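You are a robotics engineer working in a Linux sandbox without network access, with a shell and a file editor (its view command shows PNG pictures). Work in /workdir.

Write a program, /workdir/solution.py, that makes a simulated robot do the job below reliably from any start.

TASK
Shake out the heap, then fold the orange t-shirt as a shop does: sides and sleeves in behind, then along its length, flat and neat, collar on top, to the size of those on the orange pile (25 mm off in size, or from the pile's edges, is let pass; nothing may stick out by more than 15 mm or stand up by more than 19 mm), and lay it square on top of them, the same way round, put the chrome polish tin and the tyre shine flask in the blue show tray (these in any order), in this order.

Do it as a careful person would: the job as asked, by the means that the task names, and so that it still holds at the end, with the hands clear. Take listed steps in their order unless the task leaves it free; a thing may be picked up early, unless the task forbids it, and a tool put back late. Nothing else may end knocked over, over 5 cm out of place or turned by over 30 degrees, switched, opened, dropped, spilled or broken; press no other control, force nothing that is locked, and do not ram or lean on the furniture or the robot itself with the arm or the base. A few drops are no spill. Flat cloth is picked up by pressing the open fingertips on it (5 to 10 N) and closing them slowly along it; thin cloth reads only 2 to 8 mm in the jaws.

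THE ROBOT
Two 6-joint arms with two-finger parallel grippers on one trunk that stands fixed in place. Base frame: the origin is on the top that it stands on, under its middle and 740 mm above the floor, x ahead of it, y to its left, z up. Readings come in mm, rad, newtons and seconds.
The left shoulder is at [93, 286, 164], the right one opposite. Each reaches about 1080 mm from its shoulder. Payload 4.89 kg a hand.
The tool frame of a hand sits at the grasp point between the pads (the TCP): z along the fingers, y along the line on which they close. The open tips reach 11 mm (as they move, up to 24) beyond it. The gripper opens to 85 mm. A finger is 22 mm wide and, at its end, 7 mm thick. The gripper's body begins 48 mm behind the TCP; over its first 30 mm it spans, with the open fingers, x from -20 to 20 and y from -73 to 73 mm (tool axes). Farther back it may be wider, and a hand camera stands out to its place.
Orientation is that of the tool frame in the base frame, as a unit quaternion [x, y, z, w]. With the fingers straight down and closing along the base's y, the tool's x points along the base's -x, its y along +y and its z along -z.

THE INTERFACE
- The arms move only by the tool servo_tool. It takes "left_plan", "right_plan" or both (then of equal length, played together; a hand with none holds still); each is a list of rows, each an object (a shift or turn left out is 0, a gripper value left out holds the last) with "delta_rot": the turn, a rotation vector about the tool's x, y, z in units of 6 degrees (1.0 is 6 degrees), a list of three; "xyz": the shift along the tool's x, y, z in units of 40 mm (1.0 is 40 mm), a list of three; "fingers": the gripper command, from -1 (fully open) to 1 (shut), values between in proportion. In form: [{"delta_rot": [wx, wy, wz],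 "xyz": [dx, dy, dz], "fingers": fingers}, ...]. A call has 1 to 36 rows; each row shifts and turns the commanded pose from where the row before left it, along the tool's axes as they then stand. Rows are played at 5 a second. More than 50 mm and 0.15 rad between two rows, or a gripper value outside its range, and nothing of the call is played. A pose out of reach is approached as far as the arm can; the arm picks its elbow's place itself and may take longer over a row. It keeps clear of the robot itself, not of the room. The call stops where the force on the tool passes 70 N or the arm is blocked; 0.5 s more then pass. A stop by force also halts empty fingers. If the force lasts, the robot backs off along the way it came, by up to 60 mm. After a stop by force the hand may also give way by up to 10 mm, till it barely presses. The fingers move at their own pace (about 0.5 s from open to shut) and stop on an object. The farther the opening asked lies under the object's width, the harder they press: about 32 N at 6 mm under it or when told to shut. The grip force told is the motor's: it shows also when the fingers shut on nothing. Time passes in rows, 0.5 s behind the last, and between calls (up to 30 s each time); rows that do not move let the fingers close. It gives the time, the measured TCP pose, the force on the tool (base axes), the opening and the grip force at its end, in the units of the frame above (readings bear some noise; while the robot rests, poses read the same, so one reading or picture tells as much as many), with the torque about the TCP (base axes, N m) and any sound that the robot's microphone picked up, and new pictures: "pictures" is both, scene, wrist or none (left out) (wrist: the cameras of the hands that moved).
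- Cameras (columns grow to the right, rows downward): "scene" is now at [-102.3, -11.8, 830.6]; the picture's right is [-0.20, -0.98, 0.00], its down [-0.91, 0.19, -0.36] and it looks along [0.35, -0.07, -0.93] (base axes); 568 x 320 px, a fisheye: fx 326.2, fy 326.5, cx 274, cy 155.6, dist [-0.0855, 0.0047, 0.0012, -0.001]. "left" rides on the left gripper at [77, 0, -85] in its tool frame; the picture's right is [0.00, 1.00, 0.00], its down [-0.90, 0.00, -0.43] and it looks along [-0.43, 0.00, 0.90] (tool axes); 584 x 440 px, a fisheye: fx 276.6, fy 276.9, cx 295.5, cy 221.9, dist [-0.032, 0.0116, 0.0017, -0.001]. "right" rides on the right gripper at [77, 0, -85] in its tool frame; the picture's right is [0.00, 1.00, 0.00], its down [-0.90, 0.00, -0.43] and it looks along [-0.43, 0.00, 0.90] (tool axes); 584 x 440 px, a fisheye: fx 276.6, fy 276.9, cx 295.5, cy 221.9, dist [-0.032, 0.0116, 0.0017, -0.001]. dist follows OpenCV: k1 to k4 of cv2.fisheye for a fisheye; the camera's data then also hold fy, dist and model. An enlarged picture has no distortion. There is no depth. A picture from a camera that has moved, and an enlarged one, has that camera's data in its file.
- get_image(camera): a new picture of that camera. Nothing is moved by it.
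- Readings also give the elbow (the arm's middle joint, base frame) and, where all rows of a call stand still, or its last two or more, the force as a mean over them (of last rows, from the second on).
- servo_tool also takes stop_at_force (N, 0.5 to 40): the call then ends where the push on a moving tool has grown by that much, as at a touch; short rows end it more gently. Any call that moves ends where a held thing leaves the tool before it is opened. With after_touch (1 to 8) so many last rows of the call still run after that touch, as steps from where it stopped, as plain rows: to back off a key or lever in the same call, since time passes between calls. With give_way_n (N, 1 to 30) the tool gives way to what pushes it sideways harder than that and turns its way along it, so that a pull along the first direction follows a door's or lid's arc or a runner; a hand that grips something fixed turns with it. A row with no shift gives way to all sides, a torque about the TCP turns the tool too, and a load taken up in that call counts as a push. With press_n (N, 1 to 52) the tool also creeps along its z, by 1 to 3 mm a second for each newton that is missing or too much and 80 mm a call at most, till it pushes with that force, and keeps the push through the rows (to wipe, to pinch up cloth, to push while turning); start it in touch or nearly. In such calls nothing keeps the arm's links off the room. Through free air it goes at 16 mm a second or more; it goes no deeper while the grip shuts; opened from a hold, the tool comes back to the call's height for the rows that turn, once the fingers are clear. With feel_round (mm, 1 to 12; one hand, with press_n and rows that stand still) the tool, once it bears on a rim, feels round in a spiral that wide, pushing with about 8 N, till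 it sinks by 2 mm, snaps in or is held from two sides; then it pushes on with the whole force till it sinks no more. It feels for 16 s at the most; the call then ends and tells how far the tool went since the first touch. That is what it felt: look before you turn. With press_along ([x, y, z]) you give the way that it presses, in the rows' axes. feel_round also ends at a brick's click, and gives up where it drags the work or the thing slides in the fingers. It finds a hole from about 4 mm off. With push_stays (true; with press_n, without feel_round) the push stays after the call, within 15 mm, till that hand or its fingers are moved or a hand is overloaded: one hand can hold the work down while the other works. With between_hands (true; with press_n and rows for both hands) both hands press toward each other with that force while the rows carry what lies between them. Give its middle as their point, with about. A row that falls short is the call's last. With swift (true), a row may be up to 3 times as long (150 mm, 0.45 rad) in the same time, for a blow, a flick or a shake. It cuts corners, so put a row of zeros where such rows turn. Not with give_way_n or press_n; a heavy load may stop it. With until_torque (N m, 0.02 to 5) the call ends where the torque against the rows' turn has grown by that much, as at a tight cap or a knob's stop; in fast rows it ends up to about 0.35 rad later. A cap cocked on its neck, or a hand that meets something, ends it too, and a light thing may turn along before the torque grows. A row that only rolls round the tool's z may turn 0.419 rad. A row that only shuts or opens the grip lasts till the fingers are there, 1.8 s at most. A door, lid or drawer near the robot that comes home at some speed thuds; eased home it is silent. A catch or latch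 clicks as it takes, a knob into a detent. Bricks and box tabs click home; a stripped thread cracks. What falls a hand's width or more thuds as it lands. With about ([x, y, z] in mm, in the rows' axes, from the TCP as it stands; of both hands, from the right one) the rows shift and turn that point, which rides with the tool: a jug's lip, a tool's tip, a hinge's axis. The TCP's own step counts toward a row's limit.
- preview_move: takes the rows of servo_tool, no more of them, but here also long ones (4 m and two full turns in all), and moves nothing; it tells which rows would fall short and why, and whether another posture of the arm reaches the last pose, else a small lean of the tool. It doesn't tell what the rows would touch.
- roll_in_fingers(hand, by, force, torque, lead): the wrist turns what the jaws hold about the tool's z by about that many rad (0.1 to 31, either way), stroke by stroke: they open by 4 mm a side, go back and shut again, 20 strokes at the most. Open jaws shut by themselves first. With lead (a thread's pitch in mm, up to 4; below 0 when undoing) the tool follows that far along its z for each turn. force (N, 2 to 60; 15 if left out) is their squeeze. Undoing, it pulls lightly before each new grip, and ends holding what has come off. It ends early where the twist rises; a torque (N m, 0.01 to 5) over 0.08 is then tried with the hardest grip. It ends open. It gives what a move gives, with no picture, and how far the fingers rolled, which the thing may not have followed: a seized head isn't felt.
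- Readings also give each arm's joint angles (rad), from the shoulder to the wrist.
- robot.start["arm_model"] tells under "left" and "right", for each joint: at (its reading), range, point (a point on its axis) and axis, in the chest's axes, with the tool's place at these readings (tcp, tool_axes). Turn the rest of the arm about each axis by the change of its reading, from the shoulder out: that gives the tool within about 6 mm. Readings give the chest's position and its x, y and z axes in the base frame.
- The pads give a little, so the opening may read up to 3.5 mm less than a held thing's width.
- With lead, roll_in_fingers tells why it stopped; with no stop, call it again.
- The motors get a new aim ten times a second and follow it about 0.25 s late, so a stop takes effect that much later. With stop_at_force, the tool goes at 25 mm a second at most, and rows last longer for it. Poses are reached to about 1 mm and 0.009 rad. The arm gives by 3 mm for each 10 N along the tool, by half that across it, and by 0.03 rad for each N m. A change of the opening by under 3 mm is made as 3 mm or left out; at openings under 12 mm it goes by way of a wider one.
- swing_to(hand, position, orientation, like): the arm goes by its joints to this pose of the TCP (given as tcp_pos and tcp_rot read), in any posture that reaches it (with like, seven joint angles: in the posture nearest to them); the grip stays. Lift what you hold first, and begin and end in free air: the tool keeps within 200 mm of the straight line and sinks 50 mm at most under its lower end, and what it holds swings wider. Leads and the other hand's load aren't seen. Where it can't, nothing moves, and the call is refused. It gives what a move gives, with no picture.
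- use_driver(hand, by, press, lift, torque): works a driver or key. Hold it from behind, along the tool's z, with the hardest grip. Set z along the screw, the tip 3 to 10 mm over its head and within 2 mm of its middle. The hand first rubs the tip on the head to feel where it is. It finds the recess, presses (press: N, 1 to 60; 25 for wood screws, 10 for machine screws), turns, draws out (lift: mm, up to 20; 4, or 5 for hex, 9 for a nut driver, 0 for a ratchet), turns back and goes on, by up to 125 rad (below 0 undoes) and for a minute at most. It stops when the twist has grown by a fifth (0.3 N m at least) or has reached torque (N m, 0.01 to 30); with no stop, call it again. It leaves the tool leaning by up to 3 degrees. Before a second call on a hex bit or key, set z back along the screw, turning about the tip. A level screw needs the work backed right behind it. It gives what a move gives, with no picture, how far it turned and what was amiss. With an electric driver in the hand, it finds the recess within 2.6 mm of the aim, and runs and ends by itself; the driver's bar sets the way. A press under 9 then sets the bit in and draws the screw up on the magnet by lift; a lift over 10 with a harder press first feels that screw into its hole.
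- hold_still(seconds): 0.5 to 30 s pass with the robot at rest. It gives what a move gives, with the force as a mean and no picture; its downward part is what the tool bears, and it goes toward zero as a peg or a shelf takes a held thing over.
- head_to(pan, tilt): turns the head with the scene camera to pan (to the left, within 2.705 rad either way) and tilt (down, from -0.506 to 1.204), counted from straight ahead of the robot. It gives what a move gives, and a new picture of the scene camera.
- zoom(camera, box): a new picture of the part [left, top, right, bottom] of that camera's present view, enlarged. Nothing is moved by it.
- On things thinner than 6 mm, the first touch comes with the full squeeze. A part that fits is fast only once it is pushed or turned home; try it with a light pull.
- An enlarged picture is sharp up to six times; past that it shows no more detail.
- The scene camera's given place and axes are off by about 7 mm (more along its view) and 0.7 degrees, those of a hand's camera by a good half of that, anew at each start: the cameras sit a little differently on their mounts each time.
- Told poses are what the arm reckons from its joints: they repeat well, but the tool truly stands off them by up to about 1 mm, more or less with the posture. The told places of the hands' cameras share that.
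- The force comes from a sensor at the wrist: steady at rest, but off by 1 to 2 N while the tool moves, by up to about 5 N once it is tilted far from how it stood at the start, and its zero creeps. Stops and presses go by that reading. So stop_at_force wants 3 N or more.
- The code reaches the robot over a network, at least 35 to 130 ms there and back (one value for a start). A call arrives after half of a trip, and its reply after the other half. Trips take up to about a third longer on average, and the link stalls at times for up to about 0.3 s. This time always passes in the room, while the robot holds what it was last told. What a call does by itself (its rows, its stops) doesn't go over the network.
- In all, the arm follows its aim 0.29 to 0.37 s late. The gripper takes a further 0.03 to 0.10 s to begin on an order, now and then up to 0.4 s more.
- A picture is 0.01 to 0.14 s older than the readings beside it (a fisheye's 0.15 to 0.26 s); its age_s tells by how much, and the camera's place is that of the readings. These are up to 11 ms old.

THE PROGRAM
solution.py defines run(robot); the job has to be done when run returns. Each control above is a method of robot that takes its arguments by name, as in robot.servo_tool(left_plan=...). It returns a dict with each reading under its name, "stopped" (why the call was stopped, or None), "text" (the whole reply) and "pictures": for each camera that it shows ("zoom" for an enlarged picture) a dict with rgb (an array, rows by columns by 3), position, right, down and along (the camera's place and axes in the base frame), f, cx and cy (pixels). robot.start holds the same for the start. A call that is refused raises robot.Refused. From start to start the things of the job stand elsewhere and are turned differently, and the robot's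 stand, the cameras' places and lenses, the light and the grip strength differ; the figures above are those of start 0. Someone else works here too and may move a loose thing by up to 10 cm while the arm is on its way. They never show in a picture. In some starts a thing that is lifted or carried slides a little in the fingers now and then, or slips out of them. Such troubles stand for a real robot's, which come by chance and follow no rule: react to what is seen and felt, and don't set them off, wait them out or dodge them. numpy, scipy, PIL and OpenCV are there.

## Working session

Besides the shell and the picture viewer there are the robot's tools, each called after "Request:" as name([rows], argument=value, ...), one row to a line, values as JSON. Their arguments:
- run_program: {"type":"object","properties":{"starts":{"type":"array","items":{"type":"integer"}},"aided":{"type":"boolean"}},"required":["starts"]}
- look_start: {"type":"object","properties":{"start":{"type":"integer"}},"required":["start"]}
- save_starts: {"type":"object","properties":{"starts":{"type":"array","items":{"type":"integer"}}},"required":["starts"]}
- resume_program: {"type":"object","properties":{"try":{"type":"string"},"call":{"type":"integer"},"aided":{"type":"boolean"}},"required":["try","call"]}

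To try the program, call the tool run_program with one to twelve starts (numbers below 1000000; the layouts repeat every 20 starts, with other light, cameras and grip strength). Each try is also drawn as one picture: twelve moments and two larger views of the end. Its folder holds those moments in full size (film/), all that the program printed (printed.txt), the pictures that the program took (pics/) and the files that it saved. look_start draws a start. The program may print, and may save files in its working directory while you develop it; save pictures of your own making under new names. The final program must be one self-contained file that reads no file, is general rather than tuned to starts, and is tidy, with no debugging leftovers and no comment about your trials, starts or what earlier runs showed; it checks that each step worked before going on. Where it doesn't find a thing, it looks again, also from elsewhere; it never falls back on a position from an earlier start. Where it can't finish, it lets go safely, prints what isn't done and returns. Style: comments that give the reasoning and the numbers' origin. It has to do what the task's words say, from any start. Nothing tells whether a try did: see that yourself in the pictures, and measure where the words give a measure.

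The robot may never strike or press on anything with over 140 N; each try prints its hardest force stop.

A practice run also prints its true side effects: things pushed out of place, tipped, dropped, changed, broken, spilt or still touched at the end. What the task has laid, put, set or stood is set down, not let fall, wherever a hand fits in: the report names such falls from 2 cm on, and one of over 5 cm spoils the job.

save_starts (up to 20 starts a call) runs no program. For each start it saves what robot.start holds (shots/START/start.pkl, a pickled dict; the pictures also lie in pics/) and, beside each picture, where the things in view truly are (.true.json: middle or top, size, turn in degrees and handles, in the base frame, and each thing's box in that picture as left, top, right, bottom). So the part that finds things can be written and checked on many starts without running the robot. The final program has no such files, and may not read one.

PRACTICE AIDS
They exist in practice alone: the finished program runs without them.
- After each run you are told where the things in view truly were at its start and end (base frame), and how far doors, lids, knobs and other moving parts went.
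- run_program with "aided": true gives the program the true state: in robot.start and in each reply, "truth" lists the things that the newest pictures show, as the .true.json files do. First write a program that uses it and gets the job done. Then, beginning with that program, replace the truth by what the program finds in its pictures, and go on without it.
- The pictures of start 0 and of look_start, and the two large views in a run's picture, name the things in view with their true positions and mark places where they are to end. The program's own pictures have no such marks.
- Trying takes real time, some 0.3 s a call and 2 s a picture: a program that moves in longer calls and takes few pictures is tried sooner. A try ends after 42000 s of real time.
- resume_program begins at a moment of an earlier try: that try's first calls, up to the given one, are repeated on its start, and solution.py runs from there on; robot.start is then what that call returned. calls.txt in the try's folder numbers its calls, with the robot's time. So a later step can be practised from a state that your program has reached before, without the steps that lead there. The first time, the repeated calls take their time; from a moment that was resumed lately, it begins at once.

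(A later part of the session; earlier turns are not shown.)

Request:
run_program(starts=[0,3,17,18,7,11], aided=true)

```text
start 0: the program ran to its end; ended at 234 s after 131 calls; force stops 1, the hardest at 70 N; side effects: meet pile was pushed out of place; picture: runs/008_start0/film.png
truly, at the start (base frame, mm): orange t-shirt middle [519.0, 262.0, 44.0], its own corners (two of the hem, then the upper outer ends) [[447.0, 323.0, 4.0], [540.0, 268.0, 2.0], [374.0, 230.0, 12.0], [513.0, 353.0, 1.0]], the middle of its top edge [574.0, 162.0, 5.0], 12% lying open; chrome polish tin middle [289.0, -126.0, 28.0], turned -173.0 degrees; meet tray top [196.0, 72.0, 4.0], turned 42.0 degrees; tyre shine flask middle [300.0, -215.0, 62.0], turned -173.0 degrees; folded orange t-shirt middle [586.0, 616.0, 29.0], turned 45.0 degrees; folded orange t-shirt middle [594.0, 616.0, 10.0], turned 42.0 degrees; polish board middle [295.0, -170.0, 5.0], turned -173.0 degrees
truly, at the end (base frame, mm): orange t-shirt middle [242.0, 474.0, 26.0], its own corners (two of the hem, then the upper outer ends) [[292.0, 332.0, 24.0], [377.0, 509.0, 2.0], [77.0, 646.0, -78.0], [187.0, 358.0, 1.0]], the middle of its top edge [265.0, 550.0, 1.0], 20% lying open; chrome polish tin middle [224.0, 44.0, 22.0], turned -173.0 degrees; meet tray top [196.0, 72.0, 4.0], turned 42.0 degrees; tyre shine flask middle [174.0, 101.0, 56.0], turned -138.0 degrees; polish board middle [295.0, -170.0, 5.0], turned -173.0 degrees
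["the shirt's lowest corner is not in view", "the pile can't be made out", 'a move was stopped: stopped in row 8 (left hand): the force ', "the pile can't be made out"]

start 3: the program ran to its end; ended at 228 s after 127 calls; force stops 1, the hardest at 70 N; side effects: meet pile was pushed out of place; picture: runs/008_start3/film.png
truly, at the start (base frame, mm): orange t-shirt middle [519.0, 333.0, 44.0], its own corners (two of the hem, then the upper outer ends) [[447.0, 393.0, 4.0], [540.0, 338.0, 2.0], [374.0, 301.0, 12.0], [513.0, 424.0, 1.0]], the middle of its top edge [574.0, 233.0, 5.0], 12% lying open; chrome polish tin middle [368.0, 18.0, 28.0], turned 176.0 degrees; meet tray top [174.0, 84.0, 4.0], turned 45.0 degrees; tyre shine flask middle [362.0, -72.0, 62.0], turned 176.0 degrees; polish board middle [365.0, -27.0, 5.0], turned 176.0 degrees; folded orange t-shirt middle [616.0, 715.0, 29.0], turned 44.0 degrees; folded orange t-shirt middle [624.0, 715.0, 10.0], turned 41.0 degrees
truly, at the end (base frame, mm): orange t-shirt middle [322.0, 571.0, 30.0], its own corners (two of the hem, then the upper outer ends) [[362.0, 387.0, 2.0], [377.0, 662.0, 2.0], [268.0, 699.0, 8.0], [320.0, 433.0, 35.0]], the middle of its top edge [322.0, 541.0, 2.0], 16% lying open; chrome polish tin middle [196.0, 52.0, 22.0], turned 178.0 degrees; meet tray top [174.0, 84.0, 4.0], turned 45.0 degrees; tyre shine flask middle [140.0, 109.0, 56.0], turned -135.0 degrees
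["the shirt's lowest corner is not in view", "the pile can't be made out", 'a move was stopped: stopped in row 2 (left hand): the force ', "the pile can't be made out"]

start 17: the program ran to its end; ended at 205 s after 108 calls; force stops 1, the hardest at 70 N; side effects: meet tee on the floor; chrome polish tin was let fall 3 cm into its place; picture: runs/008_start17/film.png
truly, at the start (base frame, mm): orange t-shirt middle [519.0, 191.0, 44.0], its own corners (two of the hem, then the upper outer ends) [[447.0, 252.0, 4.0], [540.0, 197.0, 2.0], [374.0, 159.0, 12.0], [513.0, 282.0, 1.0]], the middle of its top edge [574.0, 92.0, 5.0], 12% lying open; chrome polish tin middle [410.0, -127.0, 28.0], turned 136.0 degrees; meet tray top [188.0, -66.0, 4.0], turned 77.0 degrees; tyre shine flask middle [348.0, -193.0, 62.0], turned 136.0 degrees; polish board middle [379.0, -160.0, 5.0], turned 136.0 degrees
truly, at the end (base frame, mm): orange t-shirt middle [177.0, 754.0, -709.0], its own corners (two of the hem, then the upper outer ends) [[83.0, 906.0, -733.0], [129.0, 673.0, -724.0], [286.0, 765.0, -739.0], [27.0, 745.0, -723.0]], the middle of its top edge [257.0, 715.0, -671.0], 17% lying open; chrome polish tin middle [224.0, -78.0, 22.0], turned 11.0 degrees; meet tray top [188.0, -66.0, 4.0], turned 77.0 degrees; tyre shine flask middle [149.0, -56.0, 56.0], turned 77.0 degrees; blue show tray middle [188.0, -66.0, 15.0], turned 77.0 degrees; polish board middle [379.0, -160.0, 5.0], turned 136.0 degrees; folded orange t-shirt middle [588.0, 560.0, 29.0], turned 42.0 degrees
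["the shirt's lowest corner is not in view", 'a move was stopped: stopped in row 2 (left hand): the force ', "a hand can't get to its goal", 'CRASH']

start 18: the program ran to its end; ended at 221 s after 121 calls; force stops 0; side effects: meet tee on the floor; picture: runs/008_start18/film.png
truly, at the start (base frame, mm): orange t-shirt middle [570.0, 218.0, 44.0], its own corners (two of the hem, then the upper outer ends) [[642.0, 158.0, 4.0], [549.0, 213.0, 2.0], [715.0, 250.0, 12.0], [576.0, 128.0, 1.0]], the middle of its top edge [515.0, 318.0, 5.0], 12% lying open; chrome polish tin middle [434.0, -20.0, 28.0], turned 130.0 degrees; meet tray top [225.0, 40.0, 4.0], turned 72.0 degrees; tyre shine flask middle [365.0, -78.0, 62.0], turned 130.0 degrees; polish board middle [400.0, -49.0, 5.0], turned 130.0 degrees; folded orange t-shirt middle [650.0, 645.0, 29.0], turned 28.0 degrees; folded orange t-shirt middle [658.0, 643.0, 10.0], turned 26.0 degrees
truly, at the end (base frame, mm): orange t-shirt middle [158.0, 749.0, -707.0], its own corners (two of the hem, then the upper outer ends) [[109.0, 765.0, -698.0], [84.0, 677.0, -738.0], [99.0, 823.0, -689.0], [137.0, 940.0, -731.0]], the middle of its top edge [207.0, 638.0, -738.0], 16% lying open; chrome polish tin middle [263.0, 33.0, 22.0], turned 131.0 degrees; meet tray top [225.0, 40.0, 4.0], turned 72.0 degrees; tyre shine flask middle [189.0, 59.0, 56.0], turned 72.0 degrees
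["the shirt's lowest corner is not in view", 'a move was stopped: stopped in row 7 (right hand): the arm w']

start 7: the program ran to its end; ended at 255 s after 141 calls; force stops 1, the hardest at 70 N; side effects: meet tee on the floor; picture: runs/008_start7/film.png
truly, at the start (base frame, mm): orange t-shirt middle [590.0, 262.0, 44.0], its own corners (two of the hem, then the upper outer ends) [[518.0, 323.0, 4.0], [611.0, 268.0, 2.0], [444.0, 230.0, 12.0], [583.0, 353.0, 1.0]], the middle of its top edge [645.0, 162.0, 5.0], 12% lying open; chrome polish tin middle [394.0, -140.0, 28.0], turned -66.0 degrees; meet tray top [228.0, 49.0, 4.0], turned 27.0 degrees; tyre shine flask middle [476.0, -103.0, 62.0], turned -66.0 degrees; polish board middle [435.0, -121.0, 5.0], turned -66.0 degrees; folded orange t-shirt middle [686.0, 653.0, 29.0], turned 49.0 degrees
truly, at the end (base frame, mm): orange t-shirt middle [151.0, 782.0, -716.0], its own corners (two of the hem, then the upper outer ends) [[72.0, 978.0, -733.0], [155.0, 815.0, -721.0], [3.0, 809.0, -739.0], [40.0, 917.0, -722.0]], the middle of its top edge [154.0, 821.0, -692.0], 21% lying open; chrome polish tin middle [247.0, 16.0, 22.0], turned -72.0 degrees; meet tray top [228.0, 49.0, 4.0], turned 27.0 degrees; tyre shine flask middle [213.0, 83.0, 56.0], turned -153.0 degrees; polish board middle [436.0, -121.0, 5.0], turned -66.0 degrees
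["the shirt's lowest corner is not in view", 'a move was stopped: stopped in row 7 (left hand): the force ']

start 11: the program ran to its end; ended at 253 s after 128 calls; force stops 0; side effects: meet tee on the floor; picture: runs/008_start11/film.png
truly, at the start (base frame, mm): orange t-shirt middle [590.0, 262.0, 44.0], its own corners (two of the hem, then the upper outer ends) [[518.0, 323.0, 4.0], [611.0, 268.0, 2.0], [444.0, 230.0, 12.0], [583.0, 353.0, 1.0]], the middle of its top edge [645.0, 162.0, 5.0], 12% lying open; chrome polish tin middle [476.0, -60.0, 28.0], turned 135.0 degrees; meet tray top [247.0, 82.0, 4.0], turned 19.0 degrees; tyre shine flask middle [412.0, -124.0, 62.0], turned 135.0 degrees; polish board middle [444.0, -92.0, 5.0], turned 135.0 degrees; folded orange t-shirt middle [667.0, 630.0, 29.0], turned 43.0 degrees
truly, at the end (base frame, mm): orange t-shirt middle [179.0, 756.0, -708.0], its own corners (two of the hem, then the upper outer ends) [[29.0, 844.0, -738.0], [170.0, 720.0, -704.0], [85.0, 786.0, -694.0], [183.0, 671.0, -734.0]], the middle of its top edge [226.0, 777.0, -700.0], 16% lying open; chrome polish tin middle [262.0, 46.0, 22.0], turned 135.0 degrees; meet tray top [247.0, 82.0, 4.0], turned 19.0 degrees; tyre shine flask middle [236.0, 121.0, 56.0], turned 18.0 degrees
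["the shirt's lowest corner is not in view", 'a move was stopped: stopped in row 7 (right hand): the arm w']
```

```bash
cd /workdir
grep -v "      T" runs/008_start7/log.txt | cut -c1-235
```

```text
== survey () min 0.0
  1 servo_tool  7 wall   2.2 t=2.3 | L [ 499.5 -130.   619.7] y0 l0 w85.0 g0 F[-0.6  0.4 -0.9] | R [  60.3 -479.7  389.8] y44 l0 w85.0 g0 F[ 0.2 -0.2 -0.5] 
  2 hold_still  0 wall   1.1 t=3.4 
  3 zoom        0 wall   1.1 
  4 servo_tool  8 wall   2.3 t=6.0 | L [ 349.2 -131.7  620.8] y-180 l0 w85.0 g0 F[-0.4 -0.1 -0.1] 
  5 hold_still  0 wall   1.5 t=7.1 
  6 zoom        0 wall   1.3 
== find_pile ([941.4 -37.8]) min 0.2
  7 servo_tool 10 wall   2.8 t=10.4 | L [957.7 -37.2 436.4] y0 l0 w85.0 g0 F[-0.2  0.4  0.4] | R [  60.4 -479.9  389.7] y44 l0 w85.0 g0 F[ 0.4 -0.2 -0.1] 
  8 hold_still  0 wall   1.1 t=11.6 
  9 zoom        0 wall   1.4 
  -> find_pile Box([951.7 -28.2] 4.4deg 286x372)
shift [1. 1. 0.] edges -498.0 327.0 things_end 320 lane 557 Box([951.7 -28.2] 4.4deg 286x372)
   truth folded orange t-shirt Box([946.8 -23.3] 4.0deg 286x372) max u 1102
   truth polish board Box([ 222.  -393.2] 69.0deg 100x170) max u 319
   truth tyre shine flask Box([ 263.8 -409.4] 69.0deg 44x30) max u 286
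   truth chrome polish tin Box([ 179.6 -377.6] 69.0deg 52x52) max u 213
== find_shirt () min 0.3
 10 servo_tool  7 wall   2.1 t=14.0 | L [ 498.5 -129.5  620.4] y0 l0 w85.0 g0 F[-0.2  0.2 -0.1] | R [  59.9 -479.9  390.6] y45 l0 w85.0 g0 F[ 0.2  0.4 -0.3] 
 11 hold_still  0 wall   1.0 t=15.2 
 12 zoom        0 wall   1.0 
  -> find_shirt Blob(Box([ 596.8 -252.4] -83.3deg 230x254) area 43836 fill 0.75)
 13 servo_tool  5 wall   1.8 t=17.3 | L [ 477.7 -170.4   57.6] y-26 l0 w70.5 g0 F[-0.7  0.1  0.4] 
 14 servo_tool  2 wall  24.4 t=18.5 | L [ 479.7 -173.3    2. ] y-26 l0 w70.5 g0 F[-0.1  0.8  3. ] 
 15 servo_tool  5 wall 112.5 t=21.7 | L [ 479.2 -173.     1.6] y-26 l0 w5.1 g26 F[-1.3  0.4  5.7] 
 16 servo_tool 20 wall 110.9 t=24.8 | L [647.3  79.  776.7] y0 l27 w5.1 g26 F[-0.3 -1.  -1.3] 
      ! left hand out of reach, approached as far as the arm can: row 10 (row 10: joint 3 at its end (1 is at the shoulder); short by 100.0 mm and 0.175 rad)
 17 servo_tool  7 wall 141.9 t=28.5 | L [679.  547.  100.2] y0 l0 w84.7 g0 F[-0.1 -0.3 -0.2] 
 18 servo_tool  9 wall  43.1 t=31.3 | L [ 499.7 -129.8  620. ] y0 l0 w84.7 g0 F[-0.1  0.4 -0.3] | R [  60.2 -480.6  389.4] y44 l0 w85.0 g0 F[-0.1  0.1 -0.2] 
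== shake_out (Blob(Box([ 596.8 -252.4] -83.3deg 230x254) area 43836 fill 0.75)) min 7.6
 19 servo_tool  5 wall   2.7 t=33.2 | L [ 476.6 -172.    56.4] y-26 l0 w69.9 g0 F[-0.4  0.1 -0.2] 
 20 servo_tool  2 wall   1.1 t=34.4 | L [ 479.7 -173.2    1.1] y-26 l0 w69.9 g0 F[-0.1  0.2  0.6] 
 21 servo_tool  5 wall   2.2 t=36.4 | L [ 478.9 -172.3   -0.1] y-26 l0 w0.0 g29 F[-0.2 -0.4  1.2] 
 22 servo_tool 31 wall   9.0 t=44.0 | L [612.4  12.7 314.7] y-89 l0 w0.0 g29 F[-0.3 -0.4  0. ] | R [ 517.6 -408.7  239.8] y76 l0 w85.0 g0 F[ 0.3 -0.  -0.5] 
 23 hold_still  0 wall   1.9 t=45.1 
 24 zoom        0 wall   1.1 
!!! TROUBLE g the shirt's lowest corner is not in view
 25 servo_tool  3 wall   1.6 t=46.7 | R [ 512.5 -418.6   57.2] y76 l0 w60.4 g0 F[0.5 0.2 0.2] 
 26 servo_tool  2 wall   1.3 t=47.9 | R [ 511.7 -418.1    1.1] y76 l0 w60.4 g0 F[ 0.6 -0.  -0.3] 
 27 servo_tool  5 wall   3.0 t=50.3 | R [ 513.3 -418.1    0.6] y77 l0 w0.0 g29 F[-0.7  0.4  3.4] 
== lay_diagonal (735) min 8.0
 28 servo_tool 35 wall  10.9 t=58.3 | L [ 693.9 -217.4   70.4] y-144 l0 w40.1 g0 F[-0.1  0.  -0.1] | R [ 446.4 -447.7   59. ] y35 l0 w40.1 g0 F[ 0.1 -0.  -0.3] 
 29 servo_tool 10 wall   3.2 t=61.4 | L [ 502.3 -128.5  620.6] y0 l0 w85.0 g0 F[-0.5 -0.2 -0.4] | R [  60.9 -479.7  392. ] y44 l0 w84.7 g0 F[ 0.6  0.1 -0.2] 
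== lay_flat ([542.2  52. ], [ 447.2 -448. ]) min 8.2
 30 servo_tool  6 wall   1.9 t=63.5 | L [540.3  53.7  57.4] y-89 l0 w45.2 g0 F[-0.4  0.2  0.1] | R [ 446.7 -448.6   55.8] y90 l0 w44.8 g0 F[ 0.1 -0.1  0. ] 
 31 servo_tool  2 wall   1.7 t=64.8 | L [542.   52.5   1.1] y-90 l0 w45.2 g0 F[-0.7  0.1 -0.3] | R [ 447.2 -448.1    1.7] y89 l0 w44.8 g0 F[ 0.6  0.3 -0.2] 
 32 servo_tool  5 wall   3.2 t=67.5 | L [542.4  51.9   0.2] y-89 l0 w0.0 g27 F[-2.3  1.7  5.6] | R [ 447.4 -448.1    0.5] y90 l0 w0.0 g29 F[ 0.8 -0.1  3.7] 
 33 servo_tool 29 wall   8.5 t=74.6 | L [334.4  66.1  53.1] y-90 l17 w40.1 g0 F[ 0.6  0.2 -0.5] | R [ 364.4 -483.2   53.5] y89 l0 w40.1 g0 F[-0.1  0.3 -0.5] 
 34 servo_tool  7 wall   2.7 t=76.9 | L [ 499.6 -133.1  619. ] y0 l0 w85.0 g0 F[-0.6  0.5 -0.7] | R [  60.9 -479.3  390.1] y44 l0 w85.0 g0 F[-0.1 -0.2 -0.1] 
== fold_sides ([651. 107.], [ 651. -482.]) min 8.5
 35 servo_tool  6 wall   2.1 t=79.3 | L [649.4 108.1  56.6] y-89 l0 w40.1 g0 F[-0.2 -0.2  0.1] | R [ 651.7 -481.5   53.9] y-8 l4 w40.5 g0 F[ 0.3  0.6 -0.6] 
 36 servo_tool  2 wall   1.1 t=80.5 | L [651.2 107.1   1.3] y-90 l0 w40.1 g0 F[-0.4 -0.1  0. ] | R [ 654.2 -483.1    2.7] y-8 l5 w40.5 g0 F[ 0.3 -0.1 -0.1] 
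 37 servo_tool  5 wall   3.4 t=83.0 | L [651.2 106.7  -0.1] y-90 l0 w0.0 g22 F[-1.6 -0.1  2.4] | R [ 654.2 -482.5    1.5] y-8 l4 w0.0 g27 F[0.2 1.2 1.6] 
== strip_site (601.0) min 8.6
  -> strip_site ([ 659.5 -488. ], [0. 1.])
 38 servo_tool 34 wall   9.1 t=91.1 | L [658.7 113.4  54.3] y-89 l0 w40.1 g0 F[-0.3 -0.1 -0.8] | R [ 659.3 -487.7   53.7] y-9 l6 w40.1 g0 F[ 0.3 -0.  -0.6] 
 39 servo_tool  7 wall   2.9 t=93.6 | L [ 503.5 -129.3  621.2] y0 l0 w84.7 g0 F[ 0.   0.3 -0.4] | R [  59.7 -478.7  390.3] y44 l0 w85.0 g0 F[ 0.7  0.4 -0.3] 
== strip_site (605) min 8.8
  -> strip_site ([ 659.5 -493. ], [0. 1.])
== fold_length (Box([ 522.5 -176. ] 0.0deg 275x667), ([ 659.5 -205. ], [ 385.5 -205. ])) min 8.8
 40 servo_tool  6 wall   1.9 t=95.7 | L [ 652.7 -202.4   56.4] y-90 l6 w60.0 g0 F[ 0.5  0.2 -0.1] | R [ 384.  -205.5   53.8] y90 l5 w60.4 g0 F[ 0.6 -0.1  0.5] 
 41 servo_tool  2 wall   1.1 t=96.8 | L [ 657.7 -205.9    3.2] y-89 l5 w60.0 g0 F[-0.1  2.   3.6] | R [ 388.1 -206.1    4.2] y90 l5 w60.8 g1 F[-0.7 -0.6  4.9] 
 42 servo_tool  7 wall   3.6 t=99.7 | L [ 629.4 -204.9    3.3] y-90 l30 w0.0 g28 F[1.5 0.4 0.6] | R [ 415.8 -205.6    3.1] y89 l30 w0.0 g28 F[ 0.   0.6 -0.9] 
 43 servo_tool 28 wall   3.4 t=102.1 | L [629.2  -3.5 162.6] y-90 l29 w0.0 g28 F[ 0.6 -0.   0.7] | R [414.6   5.8 163.9] y89 l30 w0.0 g27 F[-0.4  0.1 -0.9] 
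      ! left hand out of reach, approached as far as the arm can: row 8 (row 8: the arm would meet the other arm; short by 21.0 mm and 0.0 rad)
      ! right hand out of reach, approached as far as the arm can: row 8 (row 8: the arm would meet the other arm; short by 12.0 mm and 0.0 rad)
 44 servo_tool 20 wall   5.8 t=107.2 | L [ 657.  -477.4   55.6] y-89 l6 w60.4 g0 F[-0.6  0.1 -0.3] | R [ 389.3 -478.1   57.5] y90 l5 w60.4 g0 F[ 0.2  0.2 -0.6] 
packet Box([ 522.5 -293. ] 0.0deg 280x370)
== slide_pile (Box([817.9 -46.5] 11.2deg 286x372)) min 9.1
 45 servo_tool  8 wall   2.2 t=109.8 | L [1128.5   -0.6   81.4] y4 l0 w85.0 g0 F[-0.1  0.1 -0.1] 
 46 servo_tool 20 wall   6.4 t=114.6 | L [990.1   2.5  90.1] y10 l0 w85.0 g0 F[-0.2 -0.1 -1. ] 
== find_pile ([817.9 -46.5]) min 9.2
 47 servo_tool  5 wall   2.4 t=117.3 | L [837.3 -46.4 440.7] y0 l0 w85.0 g0 F[-0.4 -0.3 -0.5] | R [  60.4 -481.   389.6] y44 l0 w85.0 g0 F[-0.3 -0.1 -0.2] 
 48 hold_still  0 wall   1.5 t=118.5 
 49 zoom        0 wall   1.0 
  -> find_pile Box([823.3 -52.1] 14.2deg 286x372)
shift [1. 1. 0.] edges -498.0 327.0 things_end 320 lane 557 Box([951.7 -28.2] 4.4deg 286x372)
   truth folded orange t-shirt Box([816.7 -47.4] 14.0deg 286x372) max u 1000
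   truth polish board Box([ 222.  -393.2] 69.0deg 100x170) max u 319
   truth tyre shine flask Box([ 263.8 -409.4] 69.0deg 44x30) max u 286
   truth chrome polish tin Box([ 179.6 -377.6] 69.0deg 52x52) max u 213
   truth blue show tray Box([ 195.9 -126.6] -18.0deg 130x170) max u 284
   truth white washing tub Box([ 994.9 -350. ] 0.0deg 290x220) max u 1140
 50 servo_tool  6 wall   2.5 t=121.6 | L [ 499.9 -129.5  620.9] y0 l0 w85.0 g0 F[-0.8 -0.2 -0.8] | R [  59.4 -479.4  390.3] y44 l0 w85.0 g0 F[ 0.1 -0.1 -0.3] 
== stack (Box([ 522.5 -293. ] 0.0deg 280x370)) min 9.4
 51 servo_tool  8 wall   3.0 t=124.9 | L [ 659.6 -224.4   61.7] y-89 l12 w60.4 g0 F[0.1 0.4 0.1] | R [ 384.1 -220.3   61.2] y-89 l12 w60.4 g0 F[ 0.1  0.4 -0.3] 
 52 servo_tool  2 wall   2.0 t=126.1 | L [ 659.2 -222.7    7.7] y-90 l11 w60.4 g0 F[-2.9  1.6 10.5] | R [ 385.9 -222.8    7.9] y-89 l11 w60.8 g1 F[-1.4  0.3  2.8] 
 53 servo_tool  8 wall   3.4 t=128.3 | L [ 637.6 -223.9   10.1] y-90 l34 w14.1 g0 F[0.9 0.6 0.3] | R [ 408.3 -223.8    7.7] y-90 l35 w14.1 g0 F[0.6 0.3 0. ] stopped in row 7 (left hand): the force on the tool passed its limit at 70 N (
!!! TROUBLE g a move was stopped: stopped in row 7 (left hand): the force on the tool passed its limit at 70 N (the readings are from after the stop); the commanded pose is now the measured one
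== return_pile () min 9.5
== find_pile ([823.3 -52.1], 49) min 9.5
 54 servo_tool 10 wall   4.2 t=132.1 | L [841.2 -52.4 439.5] y0 l0 w85.0 g0 F[-0.5 -0.4 -0.5] | R [  61.3 -480.9  391. ] y44 l0 w85.0 g0 F[ 0.2  0.5 -0.4] 
 55 hold_still  0 wall   1.6 t=133.3 
 56 zoom        0 wall   1.1 
  -> find_pile Box([824.4 -50.7] 14.9deg 286x372)
== slide_pile (Box([951.7 -28.2] 4.4deg 286x372)) min 9.6
 57 servo_tool  5 wall   1.5 t=135.3 | L [647.1 -74.2  80. ] y14 l20 w85.0 g0 F[-0.  -0.7 -0.6] 
 58 servo_tool 20 wall   5.7 t=140.1 | L [771.8 -19.   89.3] y4 l20 w85.0 g0 F[-0.4 -0.8 -0.7] 
== find_pile ([951.7 -28.2], 49) min 9.7
 59 servo_tool  5 wall   2.9 t=142.9 | L [970.6 -27.1 438.6] y0 l0 w85.0 g0 F[-0.  -0.3 -0.6] | R [  58.7 -479.8  389.9] y44 l0 w85.0 g0 F[ 0.4  0.1 -0.2] 
 60 hold_still  0 wall   1.0 t=144.0 
 61 zoom        0 wall   1.0 
  -> find_pile Box([945.4 -29.2] 6.3deg 286x372)
shift [1. 1. 0.] edges -498.0 327.0 things_end 320 lane 557 Box([951.7 -28.2] 4.4deg 286x372)
   truth folded orange t-shirt Box([941.9 -25.5] 6.0deg 286x372) max u 1104
   truth polish board Box([ 222.  -393.2] 69.0deg 100x170) max u 319
   truth tyre shine flask Box([ 263.8 -409.4] 69.0deg 44x30) max u 286
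   truth chrome polish tin Box([ 179.6 -377.6] 69.0deg 52x52) max u 213
   truth blue show tray Box([ 195.9 -126.6] -18.0deg 130x170) max u 284
   truth white washing tub Box([ 994.9 -350. ] 0.0deg 290x220) max u 1140
== put_in_tray (find_flask, 44, 55, 1) min 9.8
== locate (find_tray, [ 215.4 -255.3], 260) min 9.8
 62 servo_tool  5 wall   1.7 t=146.0 | R [ 268.5 -200.1  259. ] y44 l0 w85.0 g0 F[-0.2  0.1 -0.5] 
 63 hold_still  0 wall   1.0 t=147.1 
 64 zoom        0 wall   1.0 
 65 servo_tool  3 wall   1.3 t=148.7 | R [250.5 -75.7 260.8] y45 l0 w85.0 g0 F[ 0.2 -0.1 -0.3] 
 66 hold_still  0 wall   1.5 t=149.9 
 67 zoom        0 wall   0.9 
  -> locate Box([ 196.6 -129.5] -17.7deg 129x171)
== locate (find_flask, [ 215.4 -255.3], 170) min 9.9
 68 servo_tool  3 wall   1.3 t=151.5 | R [ 269.2 -200.6  169. ] y44 l0 w85.0 g0 F[ 0.4  0.8 -0.3] 
 69 hold_still  0 wall   1.0 t=152.6 
 70 zoom        0 wall   1.1 
 71 servo_tool  4 wall   1.4 t=154.7 | R [ 269.9 -200.5  399.5] y44 l0 w85.0 g0 F[-0.4  0.4 -0.6] 
 72 hold_still  0 wall   1.0 t=155.8 
 73 zoom        0 wall   1.0 
 74 servo_tool  4 wall   1.5 t=157.6 | R [ 318.7 -345.4  170.2] y44 l0 w85.0 g0 F[ 0.2  0.4 -0.5] 
 75 hold_still  0 wall   1.5 t=158.7 
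 76 zoom        0 wall   1.0 
 77 servo_tool  2 wall   1.1 t=160.1 | R [ 320.2 -359.1  170.2] y45 l0 w85.0 g0 F[ 0.3  0.6 -0.1] 
 78 hold_still  0 wall   1.1 t=161.4 
 79 zoom        0 wall   1.0 
  -> locate Box([ 264.8 -414.4] -21.3deg 28x42)
 80 servo_tool 10 wall   2.5 t=164.4 | R [ 264.4 -414.3  125.2] y-21 l0 w85.0 g0 F[ 0.5 -0.1  0.2] 
 81 servo_tool  4 wall   2.9 t=168.0 | R [ 264.9 -414.    54.5] y-21 l0 w85.0 g0 F[0.5 0.2 0.8] 
 82 servo_tool  4 wall   2.8 t=169.6 | R [ 265.  -414.7   55.5] y-20 l0 w44.1 g18 F[ 0.4  0.3 -1.7] 
 83 servo_tool 14 wall   6.0 t=173.4 | R [209.7 -92.8  84.3] y-108 l0 w44.1 g18 F[ 0.4  0.2 -1.1] 
 84 servo_tool  6 wall   3.7 t=176.0 | R [208.6 -93.6  46. ] y-108 l0 w44.1 g18 F[ 0.4 -0.   1.1] stopped in row 6 (right hand): the force on the tool changed by as much as was asked; the commanded pose now lies on the row's line, as f
 85 servo_tool  3 wall   1.4 t=177.4 | R [208.4 -93.6  45.9] y-108 l0 w64.4 g0 F[0.3 0.1 0.1] 
== locate (find_tray, [ 196.6 -129.5], 260) min 10.5
 86 servo_tool  8 wall   2.5 t=179.9 | R [250.7 -75.4 260.2] y45 l0 w85.0 g0 F[ 0.4  0.1 -0.5] 
 87 hold_still  0 wall   0.9 t=181.0 
 88 zoom        0 wall   1.0 
  -> locate Box([ 196.6 -129.9] -17.7deg 129x171)
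== locate (find_flask, [208.2 -93.3], 170) min 10.6
 89 servo_tool  2 wall   1.1 t=182.4 | R [262.7 -38.5 170.2] y44 l0 w85.0 g0 F[ 0.5 -0.1  0. ] 
 90 hold_still  0 wall   0.9 t=183.5 
 91 zoom        0 wall   1.0 
  -> locate Box([209.9 -95.5] 72.9deg 27x40)
== put_in_tray (find_tin, 52, 22, -1) min 10.6
== locate (find_tray, [ 215.4 -255.3], 260) min 10.6
 92 servo_tool  3 wall   1.2 t=185.1 | R [ 269.6 -201.4  258.4] y45 l0 w85.0 g0 F[ 0.   0.1 -0.4] 
 93 hold_still  0 wall   1.0 t=186.2 
 94 zoom        0 wall   1.0 
 95 servo_tool  3 wall   1.4 t=187.8 | R [250.8 -77.2 260.3] y45 l0 w85.0 g0 F[ 0.2  0.1 -0.5] 
 96 hold_still  0 wall   1.6 t=189.0 
 97 zoom        0 wall   1.0 
  -> locate Box([ 196.3 -129.8] -17.5deg 130x171)
== locate (find_tin, [ 215.4 -255.3], 170) min 10.7
 98 servo_tool  3 wall   1.2 t=190.6 | R [ 269.2 -200.5  169.3] y44 l0 w85.0 g0 F[1.  0.4 0. ] 
 99 hold_still  0 wall   1.0 t=191.7 
100 zoom        0 wall   0.9 
101 servo_tool  2 wall   1.9 t=194.2 | R [ 236.4 -290.9  170.5] y45 l0 w85.0 g0 F[ 0.4  0.4 -0.4] 
102 hold_still  0 wall   0.9 t=195.3 
103 zoom        0 wall   1.0 
104 servo_tool  2 wall   1.7 t=197.6 | R [ 234.7 -327.8  170.3] y45 l0 w85.0 g0 F[ 0.4 -0.1 -0.6] 
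105 hold_still  0 wall   1.2 t=198.8 
106 zoom        0 wall   1.7 
  -> locate Box([ 181.4 -382.3] 0.0deg 52x52)
107 servo_tool  6 wall   2.5 t=201.9 | R [ 181.3 -382.3   91.9] y72 l0 w85.0 g0 F[ 0.3 -0.1 -0.2] 
108 servo_tool  4 wall   3.1 t=205.5 | R [ 181.8 -382.2   22.3] y72 l0 w85.0 g0 F[-0.1  0.5  0.3] 
109 servo_tool  4 wall   2.0 t=207.1 | R [ 181.3 -383.    21.8] y72 l0 w51.1 g17 F[ 0.2 -0.1 -1.4] 
110 servo_tool 11 wall   3.2 t=209.4 | R [ 183.8 -228.9   66.9] y72 l0 w46.7 g0 F[ 0.8 -0.1  0. ] stopped in row 8 (right hand): the held thing left the tool; the commanded pose is now the measured one
Once more, since a move was stopped: stopped in row 8 (right hand): the held thing left the tool; the commanded pose is now the measured one
111 servo_tool  3 wall   1.8 t=210.8 | R [ 183.6 -228.8   66.5] y72 l0 w72.8 g0 F[0.6 0.1 0.1] 
== locate (find_tray, [ 196.3 -129.8], 260) min 11.2
112 servo_tool  3 wall   1.4 t=212.2 | R [249.8 -75.1 259.6] y44 l0 w85.0 g0 F[ 0.4  0.1 -0.5] 
113 hold_still  0 wall   1.0 t=213.4 
114 zoom        0 wall   1.0 
  -> locate Box([ 196.2 -129.9] -17.7deg 130x171)
== locate (find_tin, [ 181.4 -382.3], 170) min 11.3
115 servo_tool  4 wall   1.6 t=215.3 | R [ 236.  -327.1  169. ] y44 l0 w85.0 g0 F[0.8 0.4 0.2] 
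116 hold_still  0 wall   0.9 t=216.4 
117 zoom        0 wall   1.0 
118 servo_tool  2 wall   2.0 t=218.8 | R [ 232.5 -234.5  168.7] y44 l0 w85.0 g0 F[0.2 0.2 0.2] 
119 hold_still  0 wall   1.0 t=219.9 
120 zoom        0 wall   1.0 
  -> locate Box([ 176.4 -283.3] 0.0deg 52x52)
121 servo_tool  6 wall   2.6 t=223.1 | R [ 176.1 -283.4   92.9] y72 l0 w85.0 g0 F[0.6 0.4 0.2] 
122 servo_tool  4 wall   3.6 t=226.7 | R [ 176.5 -283.5   21.7] y72 l0 w85.0 g0 F[0.4 0.1 0.1] 
123 servo_tool  4 wall   2.1 t=228.3 | R [ 176.8 -283.6   22.3] y72 l0 w50.7 g16 F[ 0.3  0.8 -1.1] 
124 servo_tool  7 wall   2.9 t=230.5 | R [ 184.4 -165.4   51.2] y72 l0 w50.7 g17 F[ 0.4  0.1 -1.1] 
125 servo_tool  6 wall   3.0 t=232.8 | R [ 184.9 -166.7   22.4] y72 l0 w50.7 g17 F[0.8 0.6 0.6] stopped in row 6 (right hand): the force on the tool changed by as much as was asked; the commanded pose now lies on the row's line, as far
126 servo_tool  3 wall   1.6 t=234.2 | R [ 184.7 -166.7   22.5] y72 l0 w72.0 g0 F[0.4 0.6 0.4] 
== locate (find_tray, [ 196.2 -129.9], 260) min 11.7
127 servo_tool  4 wall   1.4 t=235.8 | R [250.5 -74.6 259.7] y45 l0 w84.7 g0 F[-0.1  0.2 -0.3] 
128 hold_still  0 wall   1.7 t=236.9 
129 zoom        0 wall   1.0 
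  -> locate Box([ 196.5 -129.5] -17.7deg 130x171)
== locate (find_tin, [ 184.7 -166.1], 170) min 11.8
130 servo_tool  2 wall   1.1 t=238.3 | R [ 240.1 -112.1  169.9] y44 l0 w84.7 g0 F[0.8 0.1 0.2] 
131 hold_still  0 wall   1.0 t=239.5 
132 zoom        0 wall   1.1 
  -> locate Box([ 186.7 -167.1] 0.0deg 52x52)
133 servo_tool  7 wall   2.6 t=242.9 | L [ 498.4 -129.3  619.1] y0 l0 w85.0 g0 F[ 0.1 -0.1 -0.5] | R [  60.4 -479.1  389.6] y45 l0 w84.7 g0 F[0.8 0.4 0.1] 
probe -130 -90 250 230
134 servo_tool 12 wall   2.8 t=246.3 | L [190.7  79.5 252.8] y-89 l2 w85.0 g0 F[0.1 0.1 0.1] 
probe -130 -90 250 170
135 servo_tool  2 wall   1.0 t=247.5 | L [229.9 124.4 250. ] y-90 l17 w85.0 g0 F[-0.1 -0.5 -0.8] 
probe -130 -90 250 150
136 servo_tool  1 wall   0.9 t=248.5 | L [243.1 140.1 249.9] y-89 l20 w85.0 g0 F[ 0.3 -0.6 -0.5] 
probe -130 -90 250 135
137 servo_tool  1 wall   1.4 t=249.5 | L [251.5 151.6 249.7] y-89 l25 w85.0 g0 F[ 0.5 -0.4 -0.6] 
probe -130 -90 250 120
138 servo_tool  1 wall   0.9 t=250.5 | L [261.9 162.7 250.7] y-90 l29 w85.0 g0 F[ 0.2 -0.6 -0.4] 
probe -130 -90 250 105
139 servo_tool  1 wall   0.9 t=251.5 | L [271.3 174.6 250.2] y-90 l33 w85.0 g0 F[ 0.1 -0.6 -0.3] 
probe -130 -90 250 90
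140 servo_tool  1 wall   0.9 t=252.5 | L [281.4 186.3 250. ] y-89 l36 w85.0 g0 F[ 0.4 -1.1 -0.6] 
141 servo_tool  8 wall   2.3 t=255.0 | L [ 500.4 -130.   619.6] y0 l0 w85.0 g0 F[0.3 0.1 0. ] | R [  59.8 -479.9  389.7] y44 l0 w84.7 g0 F[ 0.4  0.1 -0.2] 
```

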